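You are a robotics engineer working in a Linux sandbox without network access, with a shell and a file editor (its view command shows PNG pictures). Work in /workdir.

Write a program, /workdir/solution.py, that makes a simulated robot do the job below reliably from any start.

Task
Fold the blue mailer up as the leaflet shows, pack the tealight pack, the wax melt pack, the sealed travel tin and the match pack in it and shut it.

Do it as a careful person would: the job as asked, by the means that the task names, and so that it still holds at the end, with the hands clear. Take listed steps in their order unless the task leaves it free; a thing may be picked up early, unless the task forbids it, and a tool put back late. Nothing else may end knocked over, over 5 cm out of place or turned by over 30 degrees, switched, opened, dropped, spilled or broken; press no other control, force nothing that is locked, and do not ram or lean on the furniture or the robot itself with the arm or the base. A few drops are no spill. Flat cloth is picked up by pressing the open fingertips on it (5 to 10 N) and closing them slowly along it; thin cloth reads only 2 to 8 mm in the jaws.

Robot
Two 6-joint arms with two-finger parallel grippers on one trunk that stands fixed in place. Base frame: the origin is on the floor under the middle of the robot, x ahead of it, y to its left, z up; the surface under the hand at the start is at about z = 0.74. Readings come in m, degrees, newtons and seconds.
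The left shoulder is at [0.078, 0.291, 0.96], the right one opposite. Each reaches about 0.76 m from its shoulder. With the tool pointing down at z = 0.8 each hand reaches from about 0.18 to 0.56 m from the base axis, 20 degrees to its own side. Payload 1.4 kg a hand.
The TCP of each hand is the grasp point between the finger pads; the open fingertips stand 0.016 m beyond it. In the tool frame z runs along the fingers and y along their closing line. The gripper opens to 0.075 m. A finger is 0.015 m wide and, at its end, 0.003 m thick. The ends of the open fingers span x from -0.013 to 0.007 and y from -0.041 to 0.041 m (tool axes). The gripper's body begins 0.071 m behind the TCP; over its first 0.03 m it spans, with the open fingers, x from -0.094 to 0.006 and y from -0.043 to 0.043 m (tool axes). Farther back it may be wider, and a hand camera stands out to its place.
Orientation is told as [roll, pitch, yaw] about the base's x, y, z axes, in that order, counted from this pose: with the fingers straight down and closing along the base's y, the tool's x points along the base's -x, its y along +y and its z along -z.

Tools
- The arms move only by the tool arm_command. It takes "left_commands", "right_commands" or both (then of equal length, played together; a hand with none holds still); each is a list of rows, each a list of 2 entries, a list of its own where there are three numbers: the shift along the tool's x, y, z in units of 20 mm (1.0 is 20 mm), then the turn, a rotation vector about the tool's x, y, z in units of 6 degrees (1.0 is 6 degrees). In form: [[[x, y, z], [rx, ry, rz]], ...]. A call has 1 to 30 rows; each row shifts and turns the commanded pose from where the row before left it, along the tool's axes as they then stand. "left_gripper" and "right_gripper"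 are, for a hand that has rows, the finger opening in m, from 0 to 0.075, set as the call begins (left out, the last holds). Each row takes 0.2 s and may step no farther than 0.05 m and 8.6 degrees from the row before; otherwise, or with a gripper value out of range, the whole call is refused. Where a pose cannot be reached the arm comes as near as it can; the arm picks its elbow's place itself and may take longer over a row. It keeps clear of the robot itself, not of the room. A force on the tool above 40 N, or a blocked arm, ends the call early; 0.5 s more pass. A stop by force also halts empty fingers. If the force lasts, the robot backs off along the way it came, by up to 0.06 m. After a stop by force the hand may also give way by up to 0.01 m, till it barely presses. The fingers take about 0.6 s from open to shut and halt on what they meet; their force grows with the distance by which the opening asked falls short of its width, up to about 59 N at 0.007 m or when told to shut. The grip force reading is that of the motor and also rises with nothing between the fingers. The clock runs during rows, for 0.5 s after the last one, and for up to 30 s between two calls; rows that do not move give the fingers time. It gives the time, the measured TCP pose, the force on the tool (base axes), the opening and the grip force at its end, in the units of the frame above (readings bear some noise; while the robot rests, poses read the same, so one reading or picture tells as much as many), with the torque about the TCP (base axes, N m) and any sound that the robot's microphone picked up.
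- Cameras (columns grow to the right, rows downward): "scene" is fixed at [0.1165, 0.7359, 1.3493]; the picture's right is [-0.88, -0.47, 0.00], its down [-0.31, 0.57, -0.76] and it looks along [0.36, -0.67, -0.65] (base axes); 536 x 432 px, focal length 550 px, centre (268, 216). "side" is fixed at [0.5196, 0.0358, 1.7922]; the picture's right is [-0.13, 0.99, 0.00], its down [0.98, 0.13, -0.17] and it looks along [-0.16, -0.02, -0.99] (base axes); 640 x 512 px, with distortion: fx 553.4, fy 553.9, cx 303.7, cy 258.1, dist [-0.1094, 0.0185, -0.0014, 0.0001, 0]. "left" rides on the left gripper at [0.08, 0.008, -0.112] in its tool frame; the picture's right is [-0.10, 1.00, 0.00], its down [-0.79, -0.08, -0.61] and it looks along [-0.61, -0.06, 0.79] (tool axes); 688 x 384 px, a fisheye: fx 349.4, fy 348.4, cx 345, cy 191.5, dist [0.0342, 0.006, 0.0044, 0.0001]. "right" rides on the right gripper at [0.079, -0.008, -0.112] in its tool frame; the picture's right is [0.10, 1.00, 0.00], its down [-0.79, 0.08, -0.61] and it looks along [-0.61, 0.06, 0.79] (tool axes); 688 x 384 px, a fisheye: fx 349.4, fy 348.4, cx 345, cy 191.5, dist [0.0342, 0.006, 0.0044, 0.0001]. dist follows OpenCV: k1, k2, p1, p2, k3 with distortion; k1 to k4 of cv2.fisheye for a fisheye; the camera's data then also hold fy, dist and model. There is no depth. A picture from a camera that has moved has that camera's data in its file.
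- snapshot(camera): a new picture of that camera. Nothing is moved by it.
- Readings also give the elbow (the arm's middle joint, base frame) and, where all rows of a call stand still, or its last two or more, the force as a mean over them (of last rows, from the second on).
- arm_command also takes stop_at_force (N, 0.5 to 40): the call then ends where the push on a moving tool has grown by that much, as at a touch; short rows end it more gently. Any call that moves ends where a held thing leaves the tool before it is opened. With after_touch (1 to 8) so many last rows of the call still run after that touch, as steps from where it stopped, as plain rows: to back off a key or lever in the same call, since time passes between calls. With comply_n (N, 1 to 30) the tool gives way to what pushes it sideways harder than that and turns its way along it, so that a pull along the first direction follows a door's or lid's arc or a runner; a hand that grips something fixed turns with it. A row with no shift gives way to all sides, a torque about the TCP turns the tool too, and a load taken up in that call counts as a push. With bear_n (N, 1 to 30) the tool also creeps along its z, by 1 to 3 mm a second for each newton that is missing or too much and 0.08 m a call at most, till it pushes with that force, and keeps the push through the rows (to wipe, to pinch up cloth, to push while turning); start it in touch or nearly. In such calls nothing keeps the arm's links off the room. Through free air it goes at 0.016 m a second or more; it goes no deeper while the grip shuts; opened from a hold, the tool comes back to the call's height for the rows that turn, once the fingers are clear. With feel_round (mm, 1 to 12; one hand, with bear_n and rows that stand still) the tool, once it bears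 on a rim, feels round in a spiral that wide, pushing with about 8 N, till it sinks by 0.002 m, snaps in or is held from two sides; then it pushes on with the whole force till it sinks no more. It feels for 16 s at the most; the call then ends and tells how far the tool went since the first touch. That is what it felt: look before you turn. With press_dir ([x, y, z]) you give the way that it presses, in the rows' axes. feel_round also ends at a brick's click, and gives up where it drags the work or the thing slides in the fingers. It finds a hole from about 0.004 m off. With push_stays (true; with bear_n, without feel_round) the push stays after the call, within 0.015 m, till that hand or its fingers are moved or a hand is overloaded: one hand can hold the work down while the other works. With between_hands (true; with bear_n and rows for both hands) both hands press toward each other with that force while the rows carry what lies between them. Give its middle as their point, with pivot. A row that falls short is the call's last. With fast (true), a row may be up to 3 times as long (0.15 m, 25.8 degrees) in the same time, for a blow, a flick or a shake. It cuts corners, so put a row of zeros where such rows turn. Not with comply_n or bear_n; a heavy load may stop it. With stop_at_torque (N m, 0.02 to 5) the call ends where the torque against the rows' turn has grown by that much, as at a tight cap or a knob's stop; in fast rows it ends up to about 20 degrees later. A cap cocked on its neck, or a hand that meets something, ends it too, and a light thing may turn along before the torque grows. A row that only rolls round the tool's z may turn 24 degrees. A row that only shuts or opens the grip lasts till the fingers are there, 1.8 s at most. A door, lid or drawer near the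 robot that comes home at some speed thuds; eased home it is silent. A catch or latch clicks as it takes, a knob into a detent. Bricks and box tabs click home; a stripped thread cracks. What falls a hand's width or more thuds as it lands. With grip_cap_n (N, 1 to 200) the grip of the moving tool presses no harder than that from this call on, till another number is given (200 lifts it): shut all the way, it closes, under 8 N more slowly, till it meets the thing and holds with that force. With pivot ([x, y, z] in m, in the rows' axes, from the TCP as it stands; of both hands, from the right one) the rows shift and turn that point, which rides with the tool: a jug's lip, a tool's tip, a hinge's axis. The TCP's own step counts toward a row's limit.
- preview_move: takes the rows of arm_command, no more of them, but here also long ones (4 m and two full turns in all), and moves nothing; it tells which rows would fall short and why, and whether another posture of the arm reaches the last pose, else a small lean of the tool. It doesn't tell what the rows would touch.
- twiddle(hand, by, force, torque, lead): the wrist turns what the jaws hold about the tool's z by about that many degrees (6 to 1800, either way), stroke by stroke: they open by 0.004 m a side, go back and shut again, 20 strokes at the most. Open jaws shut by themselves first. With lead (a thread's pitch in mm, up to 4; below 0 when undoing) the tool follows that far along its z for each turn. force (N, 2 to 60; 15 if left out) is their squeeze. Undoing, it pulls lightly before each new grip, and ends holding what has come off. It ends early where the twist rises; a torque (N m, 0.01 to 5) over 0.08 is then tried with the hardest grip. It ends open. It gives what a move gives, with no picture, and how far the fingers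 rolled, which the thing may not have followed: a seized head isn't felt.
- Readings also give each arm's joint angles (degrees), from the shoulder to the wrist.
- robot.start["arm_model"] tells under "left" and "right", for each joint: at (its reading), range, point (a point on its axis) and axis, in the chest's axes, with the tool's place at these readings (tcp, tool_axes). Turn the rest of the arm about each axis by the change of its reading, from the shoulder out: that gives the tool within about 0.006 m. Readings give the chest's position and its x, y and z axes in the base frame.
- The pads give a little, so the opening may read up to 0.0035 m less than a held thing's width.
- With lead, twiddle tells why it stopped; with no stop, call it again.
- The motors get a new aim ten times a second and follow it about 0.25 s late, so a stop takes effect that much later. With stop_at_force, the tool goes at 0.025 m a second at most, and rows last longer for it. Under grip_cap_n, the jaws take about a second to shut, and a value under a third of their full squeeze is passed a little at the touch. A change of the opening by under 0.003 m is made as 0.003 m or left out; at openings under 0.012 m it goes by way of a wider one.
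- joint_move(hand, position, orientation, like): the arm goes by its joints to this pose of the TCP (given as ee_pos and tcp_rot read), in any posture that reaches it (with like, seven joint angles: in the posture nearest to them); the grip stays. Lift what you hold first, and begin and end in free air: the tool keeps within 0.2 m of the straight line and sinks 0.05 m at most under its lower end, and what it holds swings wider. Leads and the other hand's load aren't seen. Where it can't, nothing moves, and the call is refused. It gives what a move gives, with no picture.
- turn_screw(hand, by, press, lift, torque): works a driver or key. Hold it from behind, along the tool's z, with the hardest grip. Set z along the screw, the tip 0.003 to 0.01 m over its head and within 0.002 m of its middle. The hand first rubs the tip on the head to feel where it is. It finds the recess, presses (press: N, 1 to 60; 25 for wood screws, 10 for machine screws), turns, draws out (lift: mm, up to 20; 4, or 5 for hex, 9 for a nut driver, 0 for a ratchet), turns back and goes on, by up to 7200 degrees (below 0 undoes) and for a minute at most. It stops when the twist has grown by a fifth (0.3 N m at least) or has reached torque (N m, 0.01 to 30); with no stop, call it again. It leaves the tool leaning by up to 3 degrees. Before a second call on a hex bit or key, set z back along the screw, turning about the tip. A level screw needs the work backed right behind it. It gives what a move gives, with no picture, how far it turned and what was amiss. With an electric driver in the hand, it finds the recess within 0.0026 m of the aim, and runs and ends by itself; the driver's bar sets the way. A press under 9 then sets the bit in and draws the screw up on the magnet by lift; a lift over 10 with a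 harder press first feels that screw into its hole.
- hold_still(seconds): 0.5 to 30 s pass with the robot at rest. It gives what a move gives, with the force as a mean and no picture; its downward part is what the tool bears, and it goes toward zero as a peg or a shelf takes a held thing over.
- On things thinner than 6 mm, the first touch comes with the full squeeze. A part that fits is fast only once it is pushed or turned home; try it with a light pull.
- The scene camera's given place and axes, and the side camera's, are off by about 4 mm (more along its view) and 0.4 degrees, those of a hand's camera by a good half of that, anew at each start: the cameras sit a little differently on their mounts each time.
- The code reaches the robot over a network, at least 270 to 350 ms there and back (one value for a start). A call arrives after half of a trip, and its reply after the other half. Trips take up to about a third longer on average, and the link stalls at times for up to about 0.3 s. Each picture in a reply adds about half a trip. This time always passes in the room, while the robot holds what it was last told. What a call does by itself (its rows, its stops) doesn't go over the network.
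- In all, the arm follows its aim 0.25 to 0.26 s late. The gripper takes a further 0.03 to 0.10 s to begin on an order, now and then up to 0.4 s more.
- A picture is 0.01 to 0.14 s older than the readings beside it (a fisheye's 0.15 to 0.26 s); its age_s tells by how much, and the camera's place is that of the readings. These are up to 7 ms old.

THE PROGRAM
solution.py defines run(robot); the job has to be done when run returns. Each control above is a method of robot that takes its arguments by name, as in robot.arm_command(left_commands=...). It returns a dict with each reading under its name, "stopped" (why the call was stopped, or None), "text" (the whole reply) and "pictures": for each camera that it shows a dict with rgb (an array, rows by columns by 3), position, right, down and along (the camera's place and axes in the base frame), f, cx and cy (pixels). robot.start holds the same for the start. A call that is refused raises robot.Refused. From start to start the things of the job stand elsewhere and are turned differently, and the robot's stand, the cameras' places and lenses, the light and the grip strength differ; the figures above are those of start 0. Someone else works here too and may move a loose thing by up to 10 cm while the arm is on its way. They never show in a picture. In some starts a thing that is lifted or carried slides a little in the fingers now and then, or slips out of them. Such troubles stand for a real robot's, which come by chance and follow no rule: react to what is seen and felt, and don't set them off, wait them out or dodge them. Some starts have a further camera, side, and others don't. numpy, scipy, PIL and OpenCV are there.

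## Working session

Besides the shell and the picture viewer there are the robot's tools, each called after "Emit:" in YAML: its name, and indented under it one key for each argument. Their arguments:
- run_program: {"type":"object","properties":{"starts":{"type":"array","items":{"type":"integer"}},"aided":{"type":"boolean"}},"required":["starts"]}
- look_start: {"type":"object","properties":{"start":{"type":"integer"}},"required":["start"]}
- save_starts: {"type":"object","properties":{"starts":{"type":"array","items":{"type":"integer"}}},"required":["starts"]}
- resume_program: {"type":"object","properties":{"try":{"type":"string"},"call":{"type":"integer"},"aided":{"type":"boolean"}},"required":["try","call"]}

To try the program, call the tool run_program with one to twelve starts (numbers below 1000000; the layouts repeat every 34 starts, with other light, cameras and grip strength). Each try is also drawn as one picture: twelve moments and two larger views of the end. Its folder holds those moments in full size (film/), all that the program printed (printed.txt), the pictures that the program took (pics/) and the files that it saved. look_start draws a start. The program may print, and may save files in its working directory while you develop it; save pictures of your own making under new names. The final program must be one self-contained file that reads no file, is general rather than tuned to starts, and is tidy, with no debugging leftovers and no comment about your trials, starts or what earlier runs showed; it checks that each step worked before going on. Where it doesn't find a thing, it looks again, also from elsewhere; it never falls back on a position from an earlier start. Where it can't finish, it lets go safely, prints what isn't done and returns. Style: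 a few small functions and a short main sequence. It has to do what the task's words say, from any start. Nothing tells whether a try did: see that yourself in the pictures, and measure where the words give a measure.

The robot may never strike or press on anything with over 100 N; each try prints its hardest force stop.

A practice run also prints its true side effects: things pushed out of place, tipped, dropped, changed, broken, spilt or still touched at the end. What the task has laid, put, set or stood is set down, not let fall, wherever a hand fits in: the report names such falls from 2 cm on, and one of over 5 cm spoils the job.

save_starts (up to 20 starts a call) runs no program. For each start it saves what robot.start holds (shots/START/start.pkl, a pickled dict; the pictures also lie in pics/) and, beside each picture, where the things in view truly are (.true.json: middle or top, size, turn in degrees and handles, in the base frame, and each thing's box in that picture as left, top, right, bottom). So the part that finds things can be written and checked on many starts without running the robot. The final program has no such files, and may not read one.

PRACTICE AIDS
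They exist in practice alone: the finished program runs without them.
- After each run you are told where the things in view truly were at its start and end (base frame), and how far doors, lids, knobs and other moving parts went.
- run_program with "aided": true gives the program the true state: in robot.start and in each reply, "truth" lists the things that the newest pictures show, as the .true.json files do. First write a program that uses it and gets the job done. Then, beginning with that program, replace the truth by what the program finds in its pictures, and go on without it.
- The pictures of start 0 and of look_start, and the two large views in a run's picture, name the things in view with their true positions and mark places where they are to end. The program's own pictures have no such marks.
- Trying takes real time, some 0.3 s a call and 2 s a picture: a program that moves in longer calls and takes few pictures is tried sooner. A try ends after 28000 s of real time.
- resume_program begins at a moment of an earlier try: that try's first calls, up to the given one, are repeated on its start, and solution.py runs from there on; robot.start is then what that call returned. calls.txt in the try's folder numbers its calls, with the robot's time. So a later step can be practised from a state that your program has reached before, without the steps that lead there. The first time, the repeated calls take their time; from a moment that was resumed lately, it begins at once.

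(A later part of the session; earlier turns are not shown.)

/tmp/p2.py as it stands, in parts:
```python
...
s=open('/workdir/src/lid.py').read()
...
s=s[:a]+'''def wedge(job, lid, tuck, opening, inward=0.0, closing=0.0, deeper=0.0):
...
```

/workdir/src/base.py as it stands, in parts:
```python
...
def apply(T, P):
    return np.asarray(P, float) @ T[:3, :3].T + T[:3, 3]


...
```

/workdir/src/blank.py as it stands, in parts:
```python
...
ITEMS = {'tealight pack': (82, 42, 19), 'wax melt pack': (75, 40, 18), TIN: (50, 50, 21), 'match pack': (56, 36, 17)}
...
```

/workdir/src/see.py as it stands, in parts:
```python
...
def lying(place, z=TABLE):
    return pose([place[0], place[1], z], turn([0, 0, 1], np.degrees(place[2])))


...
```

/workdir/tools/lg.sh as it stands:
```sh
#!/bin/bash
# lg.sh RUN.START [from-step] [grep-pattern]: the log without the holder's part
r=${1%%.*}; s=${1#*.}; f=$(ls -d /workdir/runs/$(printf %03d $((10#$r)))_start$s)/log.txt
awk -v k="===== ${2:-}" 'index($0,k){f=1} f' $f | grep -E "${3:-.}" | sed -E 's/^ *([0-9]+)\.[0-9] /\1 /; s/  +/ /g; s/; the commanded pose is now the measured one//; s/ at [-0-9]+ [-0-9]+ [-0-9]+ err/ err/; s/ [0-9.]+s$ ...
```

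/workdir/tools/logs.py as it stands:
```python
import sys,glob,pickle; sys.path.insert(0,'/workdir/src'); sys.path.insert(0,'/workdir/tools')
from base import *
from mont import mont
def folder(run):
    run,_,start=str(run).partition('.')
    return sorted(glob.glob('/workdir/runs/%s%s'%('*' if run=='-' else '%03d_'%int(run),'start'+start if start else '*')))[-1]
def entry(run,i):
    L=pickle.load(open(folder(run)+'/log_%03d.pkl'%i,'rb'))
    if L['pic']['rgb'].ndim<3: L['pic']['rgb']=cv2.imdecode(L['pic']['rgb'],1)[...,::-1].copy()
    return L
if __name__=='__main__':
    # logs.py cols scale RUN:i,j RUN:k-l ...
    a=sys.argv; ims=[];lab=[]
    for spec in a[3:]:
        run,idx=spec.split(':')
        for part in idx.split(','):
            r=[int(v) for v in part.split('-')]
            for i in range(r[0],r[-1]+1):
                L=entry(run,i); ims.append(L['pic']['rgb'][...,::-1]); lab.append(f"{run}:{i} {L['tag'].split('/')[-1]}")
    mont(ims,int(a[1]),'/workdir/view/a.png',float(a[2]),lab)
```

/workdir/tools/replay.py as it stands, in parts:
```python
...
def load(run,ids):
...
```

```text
truly, parts that move: blue mailer left front ear turns from 90 (shut) to 0 (open) degrees: -0 at the start, -15.1 to 167.1 on the way, 89.5 at the end; blue mailer left inner wall turns from 90 (shut) to 0 (open) degrees: 0 at the start, 0 to 111.4 on the way, 98.8 at the end; blue mailer left wall top turns from 90 (shut) to 0 (open) degrees: 0 at the start, 0 to 99 on the way, 80.4 at the end; blue mailer left outer wall turns from 90 (shut) to 0 (open) degrees: -0 at the start, -0 to 90.6 on the way, 89.6 at the end; blue mailer left back ear turns from 90 (shut) to 0 (open) degrees: 0 at the start, -27.9 to 170.9 on the way, 89.5 at the end; blue mailer front wall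 turns from 90 (shut) to 0 (open) degrees: 0 at the start, 0 to 142.1 on the way, 89.1 at the end; blue mailer back wall turns from 90 (shut) to 0 (open) degrees: -0 at the start, -0 to 146.8 on the way, 91.3 at the end; blue mailer left lid wing turns from 90 (shut) to 0 (open) degrees: 0 at the start, -1.3 to 172 on the way, 91.1 at the end
END 885.4

start 21: the program ran to its end; ended at 865 s after 497 calls; force stops 0; side effects: none; picture: runs/069_start21/film.png
truly, at the start (base frame, m): blue mailer middle [0.433, -0.039, 0.741], turned 24.0 degrees; tealight pack middle [0.564, 0.302, 0.749], turned -95.0 degrees; blue mailer inside top [0.432, -0.035, 0.743], turned 24.0 degrees; wax melt pack middle [0.317, 0.356, 0.749], turned 90.0 degrees; sealed travel tin middle [0.384, -0.351, 0.75], turned -119.0 degrees; match pack middle [0.347, -0.261, 0.748], turned 64.0 degrees; blue mailer left wall top middle [0.292, -0.102, 0.741], turned to 0.0 degrees (shut 90.0, open 0.0); blue mailer left outer wall middle [0.321, -0.089, 0.741], turned to -0.0 degrees (shut 90.0, open 0.0); blue mailer left inner wall middle [0.263, -0.115, 0.741], turned to 0.0 degrees (shut 90.0, open 0.0); blue mailer left front ear middle [0.362, -0.165, 0.741], turned to -0.0 degrees (shut 90.0, open 0.0); blue mailer left back ear middle [0.292, -0.007, 0.741], turned to 0.0 degrees (shut 90.0, open 0.0); blue mailer left lid wing middle [0.268, 0.08, 0.741], turned to 0.0 degrees (shut 90.0, open 0.0); blue mailer front wall middle [0.469, -0.119, 0.741], turned to 0.0 degrees (shut 90.0, open 0.0); blue mailer lid middle [0.363, 0.121, 0.741], turned to -0.0 degrees (shut 90.0, open 0.0); blue mailer back wall middle [0.398, 0.042, 0.741], turned to -0.0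 degrees (shut 90.0, open 0.0); blue mailer tuck flap middle [0.329, 0.196, 0.741], turned to -0.0 degrees (shut 90.0, open 0.0)
truly, at the end (base frame, m): blue votive cup middle [0.34, -0.51, 0.766], turned -90.0 degrees; blue mailer left wall top middle [0.391, 0.097, 0.8], turned to 80.9 degrees (shut 90.0, open 0.0); white votive cup middle [0.44, -0.51, 0.766], turned -90.0 degrees; blue mailer right wall top middle [0.4, -0.083, 0.8], turned to 81.6 degrees (shut 90.0, open 0.0); blue mailer left outer wall middle [0.39, 0.101, 0.771], turned to 89.6 degrees (shut 90.0, open 0.0); blue mailer left inner wall middle [0.391, 0.093, 0.772], turned to 98.3 degrees (shut 90.0, open 0.0); blue mailer right outer wall middle [0.4, -0.086, 0.771], turned to 89.6 degrees (shut 90.0, open 0.0); blue mailer right inner wall middle [0.4, -0.079, 0.772], turned to 97.6 degrees (shut 90.0, open 0.0); green votive cup middle [0.34, -0.61, 0.766], turned -90.0 degrees; red votive cup middle [0.44, -0.61, 0.766], turned -90.0 degrees; blue mailer front wall middle [0.336, 0.004, 0.77], turned to 89.2 degrees (shut 90.0, open 0.0); blue mailer lid middle [0.396, 0.007, 0.797], turned to 91.1 degrees (shut 90.0, open 0.0); blue mailer tuck flap middle [0.339, 0.004, 0.769], turned to 88.5 degrees (shut 90.0, open 0.0); blue mailer back wall middle [0.454, 0.01, 0.771], turned to 91.3 degrees (shut 90.0, open 0.0)
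truly, parts that move: blue mailer left wall top turns from 90 (shut) to 0 (open) degrees: 0 at the start, 0 to 99.1 on the way, 80.9 at the end; blue mailer left outer wall turns from 90 (shut) to 0 (open) degrees: -0 at the start, -0 to 90.6 on the way, 89.6 at the end; blue mailer left inner wall turns from 90 (shut) to 0 (open) degrees: 0 at the start, 0 to 111 on the way, 98.3 at the end; blue mailer left front ear turns from 90 (shut) to 0 (open) degrees: -0 at the start, -35.7 to 166.4 on the way, 89.5 at the end; blue mailer left back ear turns from 90 (shut) to 0 (open) degrees: 0 at the start, -31.5 to 166.7 on the way, 89.5 at the end; blue mailer left lid wing turns from 90 (shut) to 0 (open) degrees: 0 at the start, 0 to 172 on the way, 91.7 at the end; blue mailer front wall turns from 90 (shut) to 0 (open) degrees: 0 at the start, 0 to 148.9 on the way, 89.2 at the end; blue mailer lid turns from 90 (shut) to 0 (open) degrees: -0 at the start, -9.6 to 91.1 on the way, 91.1 at the end
retry at 88 c54: stopped in row 3 (left hand): the arm was blocked (arm near the other 
END 860.4

start 22: the program ran to its end; ended at 961 s after 544 calls; force stops 0; side effects: none; picture: runs/069_start22/film.png
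truly, at the start (base frame, m): blue mailer middle [0.482, -0.111, 0.741], turned 40.0 degrees; tealight pack middle [0.39, 0.343, 0.749], turned -53.0 degrees; blue mailer inside top [0.479, -0.108, 0.743], turned 40.0 degrees; wax melt pack middle [0.536, 0.276, 0.749], turned 137.0 degrees; sealed travel tin middle [0.385, -0.356, 0.75], turned -143.0 degrees; match pack middle [0.662, -0.305, 0.748], turned 161.0 degrees; blue mailer tuck flap middle [0.316, 0.085, 0.741], turned to -0.0 degrees (shut 90.0, open 0.0); blue mailer lid middle [0.369, 0.022, 0.741], turned to -0.0 degrees (shut 90.0, open 0.0); blue mailer right lid wing middle [0.447, 0.09, 0.741], turned to 0.0 degrees (shut 90.0, open 0.0); blue mailer left lid wing middle [0.289, -0.044, 0.741], turned to 0.0 degrees (shut 90.0, open 0.0); blue mailer back wall middle [0.425, -0.044, 0.741], turned to -0.0 degrees (shut 90.0, open 0.0); blue mailer left back ear middle [0.337, -0.12, 0.741], turned to 0.0 degrees (shut 90.0, open 0.0); blue mailer left inner wall middle [0.339, -0.232, 0.741], turned to 0.0 degrees (shut 90.0, open 0.0); blue mailer right back ear middle [0.514, 0.03, 0.741], turned to 0.0 degrees (shut 90.0, open 0.0); blue mailer left wall top middle [0.364, -0.211, 0.741], turned to 0.0 degrees (shut 90.0, open 0.0); blue mailer left outer wall middle [0.388, -0.19, 0.741], turned to -0.0 degrees (shut 90.0, open 0.0)
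truly, at the end (base frame, m): tealight pack middle [0.449, 0.022, 0.752], turned -80.0 degrees; wax melt pack middle [0.405, 0.011, 0.752], turned 96.0 degrees; sealed travel tin middle [0.469, -0.054, 0.753], turned -63.0 degrees; blue votive cup middle [0.39, -0.51, 0.766], turned -90.0 degrees; blue mailer right wall top middle [0.455, -0.109, 0.8], turned to 82.3 degrees (shut 90.0, open 0.0); blue mailer right lid wing middle [0.452, -0.101, 0.79], turned to 91.1 degrees (shut 90.0, open 0.0); blue mailer right outer wall middle [0.455, -0.112, 0.771], turned to 89.6 degrees (shut 90.0, open 0.0); blue mailer right inner wall middle [0.455, -0.105, 0.772], turned to 96.9 degrees (shut 90.0, open 0.0); white votive cup middle [0.49, -0.51, 0.766], turned -90.0 degrees; blue mailer left wall top middle [0.436, 0.07, 0.8], turned to 80.7 degrees (shut 90.0, open 0.0); blue mailer left outer wall middle [0.436, 0.074, 0.771], turned to 89.6 degrees (shut 90.0, open 0.0); blue mailer left lid wing middle [0.434, 0.062, 0.79], turned to 91.2 degrees (shut 90.0, open 0.0); blue mailer left inner wall middle [0.437, 0.067, 0.772], turned to 98.5 degrees (shut 90.0, open 0.0); green votive cup middle [0.39, -0.61, 0.766], turned -90.0 degrees; blue mailer tuck flap middle [0.391, -0.025, 0.797], turned to 98.4 degrees (shut 90.0, open 0.0); blue mailer front wall middle [0.387, -0.025, 0.77], turned to 90.0 degrees (shut 90.0, open 0.0)
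truly, parts that move: blue mailer tuck flap turns from 90 (shut) to 0 (open) degrees: -0 at the start, -0 to 123.1 on the way, 98.4 at the end; blue mailer lid turns from 90 (shut) to 0 (open) degrees: -0 at the start, -9.7 to 79.2 on the way, 78.5 at the end; blue mailer right lid wing turns from 90 (shut) to 0 (open) degrees: 0 at the start, 0 to 172 on the way, 91.1 at the end; blue mailer left lid wing turns from 90 (shut) to 0 (open) degrees: 0 at the start, -1.1 to 172 on the way, 91.2 at the end; blue mailer back wall turns from 90 (shut) to 0 (open) degrees: -0 at the start, -0 to 147.7 on the way, 89.8 at the end; blue mailer left back ear turns from 90 (shut) to 0 (open) degrees: 0 at the start, -31.4 to 171.3 on the way, 89.5 at the end; blue mailer left inner wall turns from 90 (shut) to 0 (open) degrees: 0 at the start, 0 to 111.4 on the way, 98.5 at the end; blue mailer right back ear turns from 90 (shut) to 0 (open) degrees: 0 at the start, -31.4 to 172 on the way, 89.5 at the end
retry at 855 c482: the lid does not stay shut
retry at 886 c500: the lid does not stay shut
retry at 918 c518: the lid does not stay shut
retry at 951 c536: the lid does not stay shut
FAILED in shut_lid at 958.9 the lid does not stay shut

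start 23: the program ran to its end; ended at 894 s after 492 calls; force stops 0; side effects: none; picture: runs/069_start23/film.png
truly, at the start (base frame, m): blue mailer middle [0.432, -0.011, 0.741], turned -21.0 degrees; tealight pack middle [0.401, 0.392, 0.749], turned -154.0 degrees; blue mailer inside top [0.434, -0.007, 0.743], turned -21.0 degrees; wax melt pack middle [0.31, 0.289, 0.749], turned -103.0 degrees; sealed travel tin middle [0.303, -0.325, 0.75], turned -39.0 degrees; match pack middle [0.367, -0.197, 0.748], turned -7.0 degrees; blue mailer left lid wing middle [0.397, 0.19, 0.741], turned to 0.0 degrees (shut 90.0, open 0.0); blue mailer left front ear middle [0.293, -0.051, 0.741], turned to -0.0 degrees (shut 90.0, open 0.0); blue mailer left back ear middle [0.354, 0.111, 0.741], turned to 0.0 degrees (shut 90.0, open 0.0); blue mailer front wall middle [0.401, -0.093, 0.741], turned to 0.0 degrees (shut 90.0, open 0.0); blue mailer left outer wall middle [0.317, 0.032, 0.741], turned to -0.0 degrees (shut 90.0, open 0.0); blue mailer lid middle [0.494, 0.152, 0.741], turned to -0.0 degrees (shut 90.0, open 0.0); blue mailer left wall top middle [0.287, 0.044, 0.741], turned to 0.0 degrees (shut 90.0, open 0.0); blue mailer left inner wall middle [0.257, 0.055, 0.741], turned to 0.0 degrees (shut 90.0, open 0.0); blue mailer back wall middle [0.463, 0.072, 0.741], turned to -0.0 degrees (shut 90.0, open 0.0); blue mailer tuck flap middle [0.523, 0.23, 0.741], turned to -0.0 degrees (shut 90.0, open 0.0)
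truly, at the end (base frame, m): blue votive cup middle [0.34, -0.51, 0.766], turned -90.0 degrees; blue mailer left wall top middle [0.402, 0.097, 0.8], turned to 80.4 degrees (shut 90.0, open 0.0); blue mailer right wall top middle [0.408, -0.083, 0.8], turned to 82.2 degrees (shut 90.0, open 0.0); white votive cup middle [0.44, -0.51, 0.766], turned -90.0 degrees; blue mailer left outer wall middle [0.402, 0.101, 0.771], turned to 89.6 degrees (shut 90.0, open 0.0); blue mailer left inner wall middle [0.402, 0.093, 0.772], turned to 98.8 degrees (shut 90.0, open 0.0); blue mailer right outer wall middle [0.408, -0.086, 0.771], turned to 89.6 degrees (shut 90.0, open 0.0); blue mailer right inner wall middle [0.407, -0.079, 0.772], turned to 97.0 degrees (shut 90.0, open 0.0); blue mailer right lid wing middle [0.407, -0.074, 0.776], turned to 91.9 degrees (shut 90.0, open 0.0); green votive cup middle [0.34, -0.61, 0.766], turned -90.0 degrees; blue mailer front wall middle [0.345, 0.005, 0.77], turned to 89.1 degrees (shut 90.0, open 0.0); red votive cup middle [0.44, -0.61, 0.766], turned -90.0 degrees; blue mailer lid middle [0.405, 0.007, 0.797], turned to 91.0 degrees (shut 90.0, open 0.0); blue mailer back wall middle [0.463, 0.009, 0.771], turned to 91.3 degrees (shut 90.0, open 0.0)
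truly, parts that move: blue mailer left lid wing turns from 90 (shut) to 0 (open) degrees: 0 at the start, -1.3 to 172 on the way, 92.6 at the end; blue mailer left front ear turns from 90 (shut) to 0 (open) degrees: -0 at the start, -26.6 to 166.9 on the way, 89.5 at the end; blue mailer left back ear turns from 90 (shut) to 0 (open) degrees: 0 at the start, -56.4 to 172 on the way, 89.5 at the end; blue mailer front wall turns from 90 (shut) to 0 (open) degrees: 0 at the start, 0 to 146.2 on the way, 89.1 at the end; blue mailer left outer wall turns from 90 (shut) to 0 (open) degrees: -0 at the start, -0 to 90.7 on the way, 89.6 at the end; blue mailer lid turns from 90 (shut) to 0 (open) degrees: -0 at the start, -20.5 to 91 on the way, 91 at the end; blue mailer left wall top turns from 90 (shut) to 0 (open) degrees: 0 at the start, 0 to 99 on the way, 80.4 at the end; blue mailer left inner wall turns from 90 (shut) to 0 (open) degrees: 0 at the start, 0 to 111.4 on the way, 98.8 at the end
END 889.3

start 25: the program ran to its end; ended at 1075 s after 583 calls; force stops 0; side effects: none; picture: runs/069_start25/film.png
truly, at the start (base frame, m): blue mailer middle [0.457, 0.11, 0.741], turned -88.0 degrees; tealight pack middle [0.566, 0.313, 0.749], turned 149.0 degrees; blue mailer inside top [0.461, 0.11, 0.743], turned -88.0 degrees; wax melt pack middle [0.371, 0.403, 0.749], turned 166.0 degrees; sealed travel tin middle [0.634, -0.186, 0.75], turned -155.0 degrees; match pack middle [0.487, -0.231, 0.748], turned -86.0 degrees; blue votive cup middle [0.44, -0.46, 0.766], turned -90.0 degrees; green votive cup middle [0.44, -0.56, 0.766], turned -90.0 degrees; white votive cup middle [0.54, -0.46, 0.766], turned -90.0 degrees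; red votive cup middle [0.54, -0.56, 0.766], turned -90.0 degrees; blue mailer left inner wall middle [0.45, 0.297, 0.741], turned to 0.0 degrees (shut 90.0, open 0.0); blue mailer left wall top middle [0.452, 0.265, 0.741], turned to 0.0 degrees (shut 90.0, open 0.0); blue mailer left front ear middle [0.366, 0.223, 0.741], turned to -0.0 degrees (shut 90.0, open 0.0); blue mailer left outer wall middle [0.453, 0.233, 0.741], turned to -0.0 degrees (shut 90.0, open 0.0); blue mailer right inner wall middle [0.464, -0.076, 0.741], turned to 0.0 degrees (shut 90.0, open 0.0)
truly, at the end (base frame, m): blue votive cup middle [0.44, -0.46, 0.766], turned -90.0 degrees; blue mailer left wall top middle [0.423, 0.094, 0.8], turned to 80.4 degrees (shut 90.0, open 0.0); blue mailer right wall top middle [0.418, -0.086, 0.8], turned to 80.9 degrees (shut 90.0, open 0.0); blue mailer left outer wall middle [0.423, 0.097, 0.771], turned to 89.6 degrees (shut 90.0, open 0.0); blue mailer right outer wall middle [0.418, -0.09, 0.771], turned to 89.6 degrees (shut 90.0, open 0.0); blue mailer left inner wall middle [0.423, 0.09, 0.772], turned to 98.8 degrees (shut 90.0, open 0.0); blue mailer right inner wall middle [0.418, -0.083, 0.772], turned to 98.3 degrees (shut 90.0, open 0.0); green votive cup middle [0.44, -0.56, 0.766], turned -90.0 degrees; white votive cup middle [0.54, -0.46, 0.766], turned -90.0 degrees; blue mailer front wall middle [0.361, 0.006, 0.77], turned to 89.2 degrees (shut 90.0, open 0.0); blue mailer lid middle [0.421, 0.004, 0.797], turned to 91.1 degrees (shut 90.0, open 0.0); red votive cup middle [0.54, -0.56, 0.766], turned -90.0 degrees; blue mailer back wall middle [0.479, 0.002, 0.771], turned to 91.2 degrees (shut 90.0, open 0.0)
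truly, parts that move: blue mailer left inner wall turns from 90 (shut) to 0 (open) degrees: 0 at the start, 0 to 112 on the way, 98.8 at the end; blue mailer left wall top turns from 90 (shut) to 0 (open) degrees: 0 at the start, 0 to 98.7 on the way, 80.4 at the end; blue mailer left front ear turns from 90 (shut) to 0 (open) degrees: -0 at the start, -22.5 to 165.9 on the way, 89.5 at the end; blue mailer left outer wall turns from 90 (shut) to 0 (open) degrees: -0 at the start, -0.1 to 90.6 on the way, 89.6 at the end; blue mailer right inner wall turns from 90 (shut) to 0 (open) degrees: 0 at the start, 0 to 103.6 on the way, 98.3 at the end; blue mailer front wall turns from 90 (shut) to 0 (open) degrees: 0 at the start, 0 to 144.6 on the way, 89.2 at the end; blue mailer left back ear turns from 90 (shut) to 0 (open) degrees: 0 at the start, -24 to 172 on the way, 89.5 at the end; blue mailer back wall turns from 90 (shut) to 0 (open) degrees: -0 at the start, -0 to 144.9 on the way, 91.2 at the end
retry at 259 c135: a hand could not get to its place
retry at 328 c170: the front wall does not stand
END 1069.7

start 27: the program ran to its end; ended at 963 s after 530 calls; force stops 0; side effects: none; picture: runs/069_start27/film.png
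truly, at the start (base frame, m): blue mailer middle [0.465, -0.037, 0.741], turned -107.0 degrees; tealight pack middle [0.529, 0.236, 0.749], turned -172.0 degrees; blue mailer inside top [0.469, -0.038, 0.743], turned -107.0 degrees; wax melt pack middle [0.635, 0.189, 0.749], turned -111.0 degrees; sealed travel tin middle [0.582, -0.395, 0.75], turned -132.0 degrees; match pack middle [0.583, -0.275, 0.748], turned -89.0 degrees; blue mailer right front ear middle [0.348, -0.122, 0.741], turned to -0.0 degrees (shut 90.0, open 0.0); blue mailer right wall top middle [0.419, -0.185, 0.741], turned to 0.0 degrees (shut 90.0, open 0.0); blue mailer right inner wall middle [0.41, -0.215, 0.741], turned to 0.0 degrees (shut 90.0, open 0.0); blue mailer right outer wall middle [0.429, -0.154, 0.741], turned to -0.0 degrees (shut 90.0, open 0.0); blue mailer front wall middle [0.382, -0.011, 0.741], turned to 0.0 degrees (shut 90.0, open 0.0); blue mailer right back ear middle [0.514, -0.174, 0.741], turned to 0.0 degrees (shut 90.0, open 0.0); blue mailer back wall middle [0.55, -0.063, 0.741], turned to -0.0 degrees (shut 90.0, open 0.0); blue mailer left front ear middle [0.417, 0.1, 0.741], turned to -0.0 degrees (shut 90.0, open 0.0); blue mailer right lid wing middle [0.602, -0.188, 0.741], turned to 0.0 degrees (shut 90.0, open 0.0); blue mailer left outer wall middle [0.502, 0.08, 0.741], turned to -0.0 degrees (shut 90.0, open 0.0)
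truly, at the end (base frame, m): blue mailer left wall top middle [0.405, 0.099, 0.8], turned to 80.6 degrees (shut 90.0, open 0.0); blue mailer left outer wall middle [0.405, 0.102, 0.771], turned to 89.6 degrees (shut 90.0, open 0.0); blue mailer right wall top middle [0.401, -0.081, 0.8], turned to 80.5 degrees (shut 90.0, open 0.0); blue mailer left inner wall middle [0.405, 0.095, 0.772], turned to 98.6 degrees (shut 90.0, open 0.0); blue mailer right outer wall middle [0.4, -0.085, 0.771], turned to 89.6 degrees (shut 90.0, open 0.0); blue mailer right inner wall middle [0.401, -0.078, 0.772], turned to 98.7 degrees (shut 90.0, open 0.0); blue votive cup middle [0.49, -0.56, 0.766], turned -90.0 degrees; blue mailer front wall middle [0.344, 0.01, 0.77], turned to 89.3 degrees (shut 90.0, open 0.0); blue mailer tuck flap middle [0.347, 0.01, 0.769], turned to 88.4 degrees (shut 90.0, open 0.0); blue mailer lid middle [0.403, 0.009, 0.797], turned to 91.1 degrees (shut 90.0, open 0.0); blue mailer back wall middle [0.461, 0.007, 0.771], turned to 91.2 degrees (shut 90.0, open 0.0); white votive cup middle [0.59, -0.56, 0.766], turned -90.0 degrees; green votive cup middle [0.49, -0.66, 0.766], turned -90.0 degrees
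truly, parts that move: blue mailer right front ear turns from 90 (shut) to 0 (open) degrees: -0 at the start, -27.6 to 166.2 on the way, 89.5 at the end; blue mailer right wall top turns from 90 (shut) to 0 (open) degrees: 0 at the start, 0 to 98.9 on the way, 80.5 at the end; blue mailer right inner wall turns from 90 (shut) to 0 (open) degrees: 0 at the start, 0 to 110.4 on the way, 98.7 at the end; blue mailer right outer wall turns from 90 (shut) to 0 (open) degrees: -0 at the start, -0.4 to 90.7 on the way, 89.6 at the end; blue mailer front wall turns from 90 (shut) to 0 (open) degrees: 0 at the start, 0 to 146.5 on the way, 89.3 at the end; blue mailer right back ear turns from 90 (shut) to 0 (open) degrees: 0 at the start, -30.9 to 170.6 on the way, 89.5 at the end; blue mailer back wall turns from 90 (shut) to 0 (open) degrees: -0 at the start, -0 to 147.6 on the way, 91.2 at the end; blue mailer left front ear turns from 90 (shut) to 0 (open) degrees: -0 at the start, -27.6 to 166.2 on the way, 89.5 at the end
END 957.7

start 28: the program ran to its end; ended at 945 s after 521 calls; force stops 0; side effects: none; picture: runs/069_start28/film.png
truly, at the start (base frame, m): blue mailer middle [0.436, 0.157, 0.741], turned -96.0 degrees; tealight pack middle [0.309, 0.392, 0.749], turned 171.0 degrees; blue mailer inside top [0.44, 0.157, 0.743], turned -96.0 degrees; wax melt pack middle [0.387, 0.495, 0.749], turned 122.0 degrees; sealed travel tin middle [0.377, -0.121, 0.75], turned -56.0 degrees; match pack middle [0.341, -0.215, 0.748], turned 155.0 degrees; blue mailer left front ear middle [0.361, 0.281, 0.741], turned to -0.0 degrees (shut 90.0, open 0.0); blue mailer right front ear middle [0.338, 0.05, 0.741], turned to -0.0 degrees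 (shut 90.0, open 0.0); blue mailer front wall middle [0.349, 0.166, 0.741], turned to 0.0 degrees (shut 90.0, open 0.0); blue mailer right wall top middle [0.42, 0.003, 0.741], turned to 0.0 degrees (shut 90.0, open 0.0); blue mailer right inner wall middle [0.417, -0.029, 0.741], turned to 0.0 degrees (shut 90.0, open 0.0); blue mailer left outer wall middle [0.448, 0.279, 0.741], turned to -0.0 degrees (shut 90.0, open 0.0); blue mailer right outer wall middle [0.424, 0.035, 0.741], turned to -0.0 degrees (shut 90.0, open 0.0); blue mailer left wall top middle [0.451, 0.311, 0.741], turned to 0.0 degrees (shut 90.0, open 0.0); blue mailer left inner wall middle [0.455, 0.343, 0.741], turned to 0.0 degrees (shut 90.0, open 0.0); blue mailer left back ear middle [0.534, 0.264, 0.741], turned to 0.0 degrees (shut 90.0, open 0.0)
truly, at the end (base frame, m): blue votive cup middle [0.39, -0.41, 0.766], turned -90.0 degrees; green votive cup middle [0.39, -0.51, 0.766], turned -90.0 degrees; white votive cup middle [0.49, -0.41, 0.766], turned -90.0 degrees; blue mailer left wall top middle [0.412, 0.097, 0.8], turned to 80.0 degrees (shut 90.0, open 0.0); blue mailer right wall top middle [0.404, -0.083, 0.8], turned to 80.8 degrees (shut 90.0, open 0.0); blue mailer left outer wall middle [0.412, 0.101, 0.771], turned to 89.6 degrees (shut 90.0, open 0.0); blue mailer right outer wall middle [0.404, -0.086, 0.771], turned to 89.6 degrees (shut 90.0, open 0.0); blue mailer left inner wall middle [0.412, 0.094, 0.772], turned to 99.2 degrees (shut 90.0, open 0.0); blue mailer left lid wing middle [0.412, 0.088, 0.776], turned to 92.5 degrees (shut 90.0, open 0.0); blue mailer right inner wall middle [0.404, -0.079, 0.772], turned to 98.4 degrees (shut 90.0, open 0.0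); red votive cup middle [0.49, -0.51, 0.766], turned -90.0 degrees; blue mailer front wall middle [0.349, 0.01, 0.77], turned to 89.1 degrees (shut 90.0, open 0.0); blue mailer tuck flap middle [0.352, 0.01, 0.769], turned to 88.6 degrees (shut 90.0, open 0.0); blue mailer lid middle [0.408, 0.007, 0.797], turned to 91.0 degrees (shut 90.0, open 0.0); blue mailer back wall middle [0.466, 0.005, 0.771], turned to 91.3 degrees (shut 90.0, open 0.0)
truly, parts that move: blue mailer left front ear turns from 90 (shut) to 0 (open) degrees: -0 at the start, -35 to 166.1 on the way, 89.5 at the end; blue mailer right front ear turns from 90 (shut) to 0 (open) degrees: -0 at the start, -35 to 166.2 on the way, 89.5 at the end; blue mailer front wall turns from 90 (shut) to 0 (open) degrees: 0 at the start, 0 to 148.8 on the way, 89.1 at the end; blue mailer right wall top turns from 90 (shut) to 0 (open) degrees: 0 at the start, 0 to 98.8 on the way, 80.8 at the end; blue mailer right inner wall turns from 90 (shut) to 0 (open) degrees: 0 at the start, 0 to 111.4 on the way, 98.4 at the end; blue mailer left outer wall turns from 90 (shut) to 0 (open) degrees: -0 at the start, -0 to 90.7 on the way, 89.6 at the end; blue mailer right outer wall turns from 90 (shut) to 0 (open) degrees: -0 at the start, -0 to 90.7 on the way, 89.6 at the end; blue mailer left wall top turns from 90 (shut) to 0 (open) degrees: 0 at the start, 0 to 99 on the way, 80 at the end
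END 939.8
```

```bash
cd /workdir; W=170 tools/lg.sh 69.22 fold_flaps 'twist|take_tuck|LOOK|PEEK|wedge|bring|press|steady' | cut -c1-150 | head -60; python3 tools/ang.py 69 'take_tuck|fold_wing|steady' lid tuck | cut -c1-200
```

```text
689 c378 #118 LOOK hover n262 ag0.97 err -3 -1 -1
701 c387 #121 LOOK face_robot n283 ag0.97 err -3 -0 -0
706 c391 #124 LOOK clamp_lid n332 ag0.93 err -2 -1 -1
717 c398 #127 LOOK fold_wing n318 ag0.95 err -5 -0 -0
738 c413 #130 LOOK fold_wing n318 ag0.92 err -5 -0 0 wingR=89(91)
742 c414 take_tuck | L -68 60 94 e 2 1 2 F -0.3 -0.1 -7.0 w2.1 | R 111 58 216 e 1 -1 3 F 0.2 -0.2 -1.0 w56.4
742 c417 #133 LOOK take_tuck n369 ag0.94 err -3 0 -0
747 c418 take_tuck | L -68 59 94 e 2 1 2 F -0.7 -0.5 -7.0 w2.1 | R 20 62 200 e -0 2 3 F 0.1 -0.1 -0.6 w56.4
749 c419 take_tuck | L -68 59 94 e 2 1 2 F -0.6 -0.5 -7.0 w2.1 | R 20 58 201 e 0 -2 3 F -0.1 0.9 -1.1 w2.2
753 c420 twist_tuck | L -70 89 88 e -3 13 -0 F -0.3 -5.4 -3.9 w2.1 | R 21 91 169 e 1 1 3 F 0.3 0.1 0.2 w2.1
759 c422 #134 PEEK paused err -6 -3 -0 TILT18 lid=1(-4) tuck=1(99)
762 c423 twist_tuck | L -71 66 93 e -4 5 1 F 0.8 -0.3 -5.9 w2.1 | R 18 42 189 e -2 -1 2 F 0.1 0.5 -0.7 w2.1
769 c430 #137 LOOK fold_wing n451 ag0.95 err -4 1 -0 tuck=58(62)
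789 c445 #140 LOOK fold_wing n453 ag0.94 err -5 0 -0 wingL=91(92)
800 c449 bring_lid_down | L 191 -16 187 e 1 4 -3 F 1.0 -0.8 1.3 w45.1
803 c450 hover | R -123 -49 91 e 2 2 1 F -2.4 -1.4 0.5 w0.0
803 c453 #143 LOOK hover n332 ag0.91 err -5 -1 -0
808 c454 steady | R -84 -46 65 e -4 5 5 F 3.8 0.1 -8.5 w0.0
808 c457 #146 LOOK steady n299 ag0.90 err -6 -2 -0 lid=-1(-1)
812 c458 bring_lid_down | L -5 58 228 e -2 -0 2 F 0.9 -0.8 -0.2 w45.1 | R -86 -45 65 e -4 6 5 F 3.1 -0.4 -8.9 w0.0
816 c459 bring_lid_down | L -2 25 151 e 2 1 -5 F 0.5 1.6 -3.6 w45.2 | R -86 -45 64 e -4 6 4 F 2.8 -1.2 -9.0 w0.0
817 c460 bring_lid_down | L -2 16 143 e 1 -1 -4 F 0.2 1.9 -3.5 w45.2 | R -86 -45 64 e -4 6 4 F 2.8 -1.2 -9.0 w0.0
817 c460 wedge lid 18 tuck 116
818 c461 bring_lid_down | L -2 11 139 e 1 -1 -4 F 0.5 1.6 -3.0 w45.2 | R -86 -45 64 e -4 6 4 F 2.7 -1.2 -9.0 w0.0
818 c461 wedge lid 22 tuck 115
819 c462 bring_lid_down | L -3 6 135 e 1 -0 -4 F 0.5 1.6 -2.6 w45.2 | R -86 -45 64 e -4 6 4 F 2.7 -1.2 -9.0 w0.0
819 c462 wedge lid 27 tuck 115
821 c463 bring_lid_down | L -3 3 130 e 1 -0 -3 F 0.1 1.8 -2.9 w40.4 | R -86 -45 64 e -4 6 4 F 2.7 -1.2 -9.0 w0.0
821 c463 wedge lid 32 tuck 120
822 c464 bring_lid_down | L -2 1 127 e 1 1 -3 F 0.2 1.7 -2.7 w40.4 | R -86 -45 64 e -4 6 4 F 2.6 -1.4 -9.0 w0.0
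822 c464 wedge lid 33 tuck 122
823 c465 bring_lid_down | L -2 -3 123 e 1 3 -2 F 0.1 1.5 -2.3 w40.4 | R -86 -45 65 e -4 6 5 F 2.8 -1.3 -9.0 w0.0
823 c465 wedge lid 37 tuck 122
825 c466 bring_lid_down | L -3 -10 117 e 0 3 -1 F 0.5 0.6 -1.5 w40.4 | R -86 -45 64 e -4 6 4 F 2.6 -1.3 -9.2 w0.0
825 c466 wedge lid 43 tuck 120
827 c467 bring_lid_down | R -169 -52 91 e 1 -1 1 F -1.8 -1.6 0.7 w0.0
830 c468 bring_lid_down | L -4 -15 110 e -1 5 1 F 0.4 -0.6 -0.9 w40.2
830 c468 wedge lid 48 tuck 122
831 c469 bring_lid_down | L -4 -20 102 e -1 5 1 F 0.4 -1.0 -0.8 w40.4
831 c469 wedge lid 54 tuck 121
833 c470 bring_lid_down | L -3 -24 96 e -0 5 4 F -0.0 -0.2 -2.4 w40.2
833 c470 wedge lid 58 tuck 121
834 c471 bring_lid_down | L -3 -29 87 e -0 3 2 F -0.2 0.0 -2.7 w40.4
834 c471 wedge lid 65 tuck 119
835 c472 bring_lid_down | L -4 -33 79 e -0 -0 -1 F 0.3 -0.1 -2.4 w40.4
835 c472 wedge lid 71 tuck 114
835 c473 !! bring_lid_down stopped in row 9 (left hand): the held thing left the tool
839 c474 bring_lid_down | L -2 -38 79 e 1 -3 -3 F 0.2 -0.6 -2.8 w39.9
841 c475 press_lid | L -1 -42 77 e 2 5 -5 F 1.0 -1.3 -1.6 w64.0
841 c475 wedge lid 81 tuck 30
845 c476 press_lid | L -2 -43 75 e 2 6 10 F -2.7 -1.6 -15.8 w64.0
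845 c476 wedge lid 82 tuck 29
851 c477 press_lid | L -0 -37 178 e 3 -0 -7 F 0.1 -0.1 1.8 w64.0
855 c482 #150 LOOK shut_lid n436 ag0.95 err -4 -0 0 tuck=84(100)
855 c483 #151 PEEK failed err -4 -0 0 front=92(?) back=89(?) lid=80(?) tuck=84(100) outerL=90(90) topL=80(81) innerL=99(98) fearL=90(?) bearL=90(?) wi
863 c491 #155 LOOK regain n563 ag0.96 err -3 -0 0 tuck=88(100)
872 c493 press_lid | L 7 -58 81 e 10 -7 3 F -4.4 0.8 -9.0 w63.6
872 c493 wedge lid 78 tuck 15
877 c494 press_lid | L -6 -45 79 e -2 8 17 F -4.5 -1.1 -19.0 w63.8
877 c494 wedge lid 76 tuck 38
start1  [fold_wing -1(-1) 0(0)] [fold_wing -1(-1) 0(0)] [take_tuck -0(-1) -3(0)] [fold_wing -1(-1) 58(60)] [fold_wing -1(-2) 59(60)] [hover -2(-2) 58(?)] [steady 70(-2) 80(?)]
start15  [fold_wing 1(1) 2(0)] [fold_wing 1(0) 2(?)] [take_tuck 1(0) 2(0)] [fold_wing -2(-2) 58(61)] [fold_wing -2(-2) 58(60)] [hover -2(-2) 56(?)] [steady 70(-2) 80(?)]
start17 
start19  [fold_wing 1(1) 1(0)] [fold_wing 1(0) 1(?)] [take_tuck 1(0) 1(0)] [fold_wing -0(-1) 58(60)] [fold_wing -0(-1) 59(60)] [hover -0(-1) 58(?)] [steady 70(-1) 80(?)]
start20  [fold_wing 1(1) 1(-0)] [fold_wing 1(0) 1(?)] [take_tuck 1(0) 4(-0)] [fold_wing -2(-2) 58(61)] [fold_wing -2(-3) 58(62)] [hover 2(2) 56(57)] [steady 70(2) 80(?)]
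start21  [fold_wing 1(0) 0(0)] [fold_wing 1(0) 0(?)] [take_tuck 1(0) 0(0)] [fold_wing -1(-1) 58(60)] [fold_wing -1(-1) 59(60)] [hover -1(-1) 57(?)] [steady 70(-1) 80(?)]
start22  [fold_wing 1(0) 1(0)] [fold_wing 1(-0) 1(0)] [take_tuck 1(0) 1(0)] [fold_wing -2(-3) 58(62)] [fold_wing -2(-3) 58(62)] [hover -1(-1) 57(?)] [steady 70(-1) 80(?)]
start23  [fold_wing 1(0) 1(0)] [fold_wing 1(0) 1(?)] [take_tuck 1(0) 1(0)] [fold_wing -1(-2) 58(61)] [fold_wing -1(-3) 58(61)] [hover -2(-3) 59(?)] [steady 70(-3) 80(?)]
start25  [fold_wing 1(1) 2(-0)] [fold_wing 1(0) 2(-0)] [take_tuck 1(0) 24(-0)] [fold_wing 0(-1) 57(60)] [fold_wing -0(-2) 58(60)] [hover -1(-2) 58(?)] [steady 70(-2) 80(?)]
start27  [fold_wing 1(1) 1(0)] [fold_wing 1(1) 1(0)] [take_tuck 1(1) 1(0)] [fold_wing -1(-1) 57(60)] [fold_wing -1(-0) 58(59)] [hover 2(2) 56(?)] [steady 70(2) 80(?)]
start28  [fold_wing 0(-0) 1(0)] [fold_wing 0(0) 1(?)] [take_tuck 0(0) 1(0)] [fold_wing -1(-2) 58(60)] [fold_wing -1(-2) 60(60)] [hover -2(-2) 56(?)] [steady 70(-2) 80(?)]
start7  [fold_wing 1(0) 1(0)] [fold_wing 1(0) 1(?)] [take_tuck 1(0) 3(0)] [fold_wing -0(-1) 58(60)] [fold_wing -0(-2) 59(61)] [hover -2(-2) 58(?)] [steady 70(-2) 80(?)]
```

```bash
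cd /workdir; cat > tools/inbox.py <<'E'
"""inbox.py RUN[.START]: true places of the packed items in the mailer's frame, whenever they change"""
import sys,re; sys.path.insert(0,'/workdir/tools')
from logs import *
from see import *
run,_,st=sys.argv[1].partition('.')
for d in sorted(glob.glob('/workdir/runs/%03d_start%s'%(int(run),st or '*'))):
    last={}; o=''; m=None; tilt=0
    for f in sorted(glob.glob(d+'/log_*.pkl'))[85:]:
        L=pickle.load(open(f,'rb')); T={t['name']:t for t in L['truth'] or []}
        if 'blue mailer' not in T: continue
        m=T['blue mailer']; tilt=max(tilt,m['tilt'])
        if m['tilt']>3: continue
        a=np.radians(m['yaw']); ch=''
        for n in ITEMS:
            if n in T:
                p=apply(np.linalg.inv(lying([*m['centre'][:2],a])),T[n]['centre'])*1000
                if abs(p[0])<90 and abs(p[1])<60 and (n not in last or abs(p-last[n]).max()>3.5):
                    last[n]=p; ch+=' %s(%.0f,%.0f,%.0f;%.0f)'%(n[:3],*p,(T[n]['yaw']-m['yaw']+90)%180-90)
        if ch: o+=' #%s %s:%s'%(f[-7:-4],L['tag'].split('/')[-1][:9],ch)
    print(d.split('_')[-1],'tilt',tilt,o)
E
python3 tools/inbox.py 69 | cut -c1-420
```

```text
start1 tilt 10  #118 lower_int: tea(-17,8,90;0) #120 in_mailer: tea(-29,30,12;0) #122 lower_int: wax(-18,-9,86;0) #124 in_mailer: wax(-32,-18,12;0) #126 lower_int: sea(30,5,88;86) #128 in_mailer: sea(44,26,13;87) #130 lower_int: mat(29,-10,90;-1) #132 in_mailer: sea(43,32,13;87) mat(43,-22,11;1)
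start15 tilt 14  #107 lower_int: tea(-19,10,88;1) #109 in_mailer: tea(-34,29,12;0) #111 lower_int: wax(-26,-15,90;-1) #113 in_mailer: tea(-33,35,12;-1) wax(-36,-17,12;-1) #117 lower_int: sea(25,1,93;-40) #119 in_mailer: sea(41,23,13;-39) #121 lower_int: mat(30,-8,92;0) #123 in_mailer: sea(42,28,13;-38) mat(37,-18,11;1)
start17 tilt 0 
start19 tilt 9  #105 lower_int: tea(-17,12,89;0) #107 in_mailer: tea(-26,26,12;-3) #109 lower_int: wax(-15,-9,87;-4) #111 in_mailer: wax(-26,-17,12;-1) #113 lower_int: sea(28,3,87;44) #115 in_mailer: sea(42,24,13;46) #119 lower_int: mat(31,-6,88;1) #121 in_mailer: mat(40,-19,21;-4)
start20 tilt 14  #101 lower_int: tea(-18,10,87;0) #103 in_mailer: tea(-24,24,12;-6) #105 lower_int: wax(-17,-14,84;-6) #107 in_mailer: tea(-24,33,12;-5) wax(-35,-20,12;-8) #111 lower_int: sea(27,-2,89;-65) #113 in_mailer: sea(41,25,13;-57) #115 lower_int: mat(31,-9,89;1) #117 in_mailer: sea(40,30,13;-57) mat(41,-22,11;0)
start21 tilt 11  #108 lower_int: tea(-14,7,91;1) #110 in_mailer: tea(-30,26,12;-1) #112 lower_int: wax(-19,-12,88;-1) #114 in_mailer: tea(-29,31,12;-1) wax(-32,-21,12;-1) #116 lower_int: sea(30,4,89;28) #118 in_mailer: sea(46,22,13;32) #120 lower_int: mat(31,-9,88;0) #122 in_mailer: sea(46,26,13;32) mat(41,-21,11;0)
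start22 tilt 18  #096 lower_int: tea(-19,10,88;0) #098 in_mailer: tea(-32,29,12;-1) #100 lower_int: wax(-20,-7,86;-1) #102 in_mailer: tea(-31,34,12;-1) wax(-30,-18,12;-1) #104 lower_int: sea(29,5,89;4) #106 in_mailer: sea(43,27,13;8) #110 lower_int: mat(30,-8,89;0) #112 in_mailer: sea(42,33,13;8) mat(40,-20,11;-1) #147 shut_lid: tea(-42,8,12;4) wax(-35,-37,12;0) sea(37,21,13;21) mat(38,-34,11;9)
start23 tilt 11  #103 lower_int: tea(-18,10,90;1) #105 in_mailer: tea(-34,27,12;0) #107 lower_int: wax(-19,-11,90;0) #109 in_mailer: wax(-30,-17,12;-1) #114 lower_int: sea(29,2,91;-70) #116 in_mailer: sea(44,21,13;-69) #118 lower_int: mat(26,-11,87;1) #120 in_mailer: sea(44,25,13;-69) mat(36,-22,11;0)
start25 tilt 5  #129 lower_int: tea(-16,7,88;0) #131 in_mailer: tea(-24,26,12;-5) #133 lower_int: wax(-25,-15,89;-6) #135 in_mailer: tea(-25,33,12;-5) wax(-41,-21,12;-7) #137 lower_int: sea(22,-2,88;-24) #139 in_mailer: sea(44,21,13;-16) #141 lower_int: mat(32,-12,87;1) #143 in_mailer: mat(39,-21,21;0) #159 fold_wing: mat(38,-22,12;-7) #178 shut_lid: tea(-24,29,12;-4)
start27 tilt 15  #111 lower_int: tea(-19,12,88;0) #113 in_mailer: tea(-31,28,12;-3) #115 lower_int: wax(-22,-10,87;-3) #117 in_mailer: tea(-30,34,12;-2) wax(-31,-18,12;-2) #121 lower_int: sea(25,2,92;14) #123 in_mailer: sea(42,20,13;18) #125 lower_int: mat(31,-11,91;-1) #127 in_mailer: sea(42,24,13;18) mat(41,-23,11;-1)
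start28 tilt 11  #109 lower_int: tea(-19,12,87;0) #111 in_mailer: tea(-32,27,12;-6) #113 lower_int: wax(-25,-12,88;-6) #115 in_mailer: wax(-30,-15,12;-4) #117 lower_int: sea(25,5,89;-83) #119 in_mailer: sea(41,26,13;-80) #121 lower_int: mat(25,-9,91;-1) #123 in_mailer: sea(40,31,13;-79) mat(37,-23,11;-1)
start7 tilt 8  #105 lower_int: tea(-16,10,92;0) #107 in_mailer: tea(-29,28,12;-2) #111 lower_int: wax(-21,-11,89;-3) #113 in_mailer: tea(-29,35,12;-1) wax(-32,-19,12;-2) #115 lower_int: sea(26,-0,88;39) #117 in_mailer: sea(42,22,13;44) #123 lower_int: mat(29,-10,88;0) #125 in_mailer: mat(38,-20,11;0)
```

```bash
cd /workdir; grep -E "LOOK|=====|!!" runs/069_start22/log.txt | awk '$1>640 && $1<860' | cut -c1-130; W=140 tools/lg.sh 69.22 fold_flaps | sed -n 2,14p;  python3 tools/logs.py 3 0.72 69.22:113,116,117,119,120,141
```

```text
 664.4 c361 #111 LOOK pack_item/lower_into_mailer n225 ag0.98 at 402 -4 -86 err -3 -0 0 0.4s
 683.4 c373 #115 LOOK attempt/pack_items n370 ag0.94 at 404 -4 -87 err -3 -0 -1 0.6s
 683.4 c373 ===== fold_flaps
 689.9 c378 #118 LOOK pinch/hover n262 ag0.97 at 404 -5 -87 err -3 -1 -1 0.6s
 701.6 c387 #121 LOOK fold_flaps/face_robot n283 ag0.97 at 397 -0 -89 err -3 -0 -0 0.6s
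 706.1 c391 #124 LOOK fold_flaps/clamp_lid n332 ag0.93 at 402 3 -93 err -2 -1 -1 0.6s
 717.3 c398 #127 LOOK fold_flaps/fold_wing n318 ag0.95 at 403 1 -92 err -5 -0 -0 0.5s
 738.5 c413 #130 LOOK fold_flaps/fold_wing n318 ag0.92 at 403 1 -93 err -5 -0 0 wingR=89(91) 0.6s
 742.9 c417 #133 LOOK fold_flaps/take_tuck n369 ag0.94 at 405 1 -93 err -3 0 -0 0.6s
 769.4 c430 #137 LOOK fold_flaps/fold_wing n451 ag0.95 at 406 5 -93 err -4 1 -0 tuck=58(62) 0.4s
 789.5 c445 #140 LOOK fold_flaps/fold_wing n453 ag0.94 at 407 6 -92 err -5 0 -0 wingL=91(92) 0.6s
 799.0 c448 ===== shut_lid
 803.3 c453 #143 LOOK steady/hover n332 ag0.91 at 406 5 -92 err -5 -1 -0 0.6s
 808.0 c457 #146 LOOK bring_lid_down/steady n299 ag0.90 at 406 6 -92 err -6 -2 -0 lid=-1(-1) 0.5s
 835.7 c473 !! shut_lid/bring_lid_down stopped in row 9 (left hand): the held thing left the tool; the commanded pose is now the m
 855.1 c482 #150 LOOK attempt/shut_lid n436 ag0.95 at 408 12 -86 err -4 -0 0 tuck=84(100) 0.9s
 855.1 c482 !! WITHDRAW the lid does not stay shut
686 c374 fly | R 316 -145 173 e -2 -2 -1 F -0.0 0.0 1.3 w74.9
689 c375 hover | L -32 -58 96 e -2 -0 -0 F -0.2 -0.4 0.3 w40.0
689 c378 #118 LOOK hover n262 ag0.97 err -3 -1 -1
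693 c379 pinch | L -30 -56 39 e -0 2 3 F 0.5 -0.1 -1.3 w40.0
695 c380 pinch | L -30 -57 37 e 0 1 1 F 0.1 -0.2 -0.5 w2.6
697 c381 carry | L -39 -63 37 e 1 4 1 F 0.2 -0.1 -0.5 w2.6
698 c382 let_go | L -28 -55 37 e 2 3 1 F 0.3 -0.0 -0.7 w2.6
699 c383 let_go | L -30 -57 36 e -0 1 -0 F 0.1 -0.1 0.0 w39.6
701 c384 let_go | L -31 -58 90 e -1 0 -6 F -0.7 -0.5 2.9 w39.6
701 c387 #121 LOOK face_robot n283 ag0.97 err -3 -0 -0
706 c388 clamp_lid | L -144 57 120 e 3 -2 -1 F -2.0 -1.8 1.1 w49.7
706 c391 #124 LOOK clamp_lid n332 ag0.93 err -2 -1 -1
710 c392 clamp_lid | L -66 59 94 e 1 -1 2 F -0.5 -0.4 -0.3 w49.7
```

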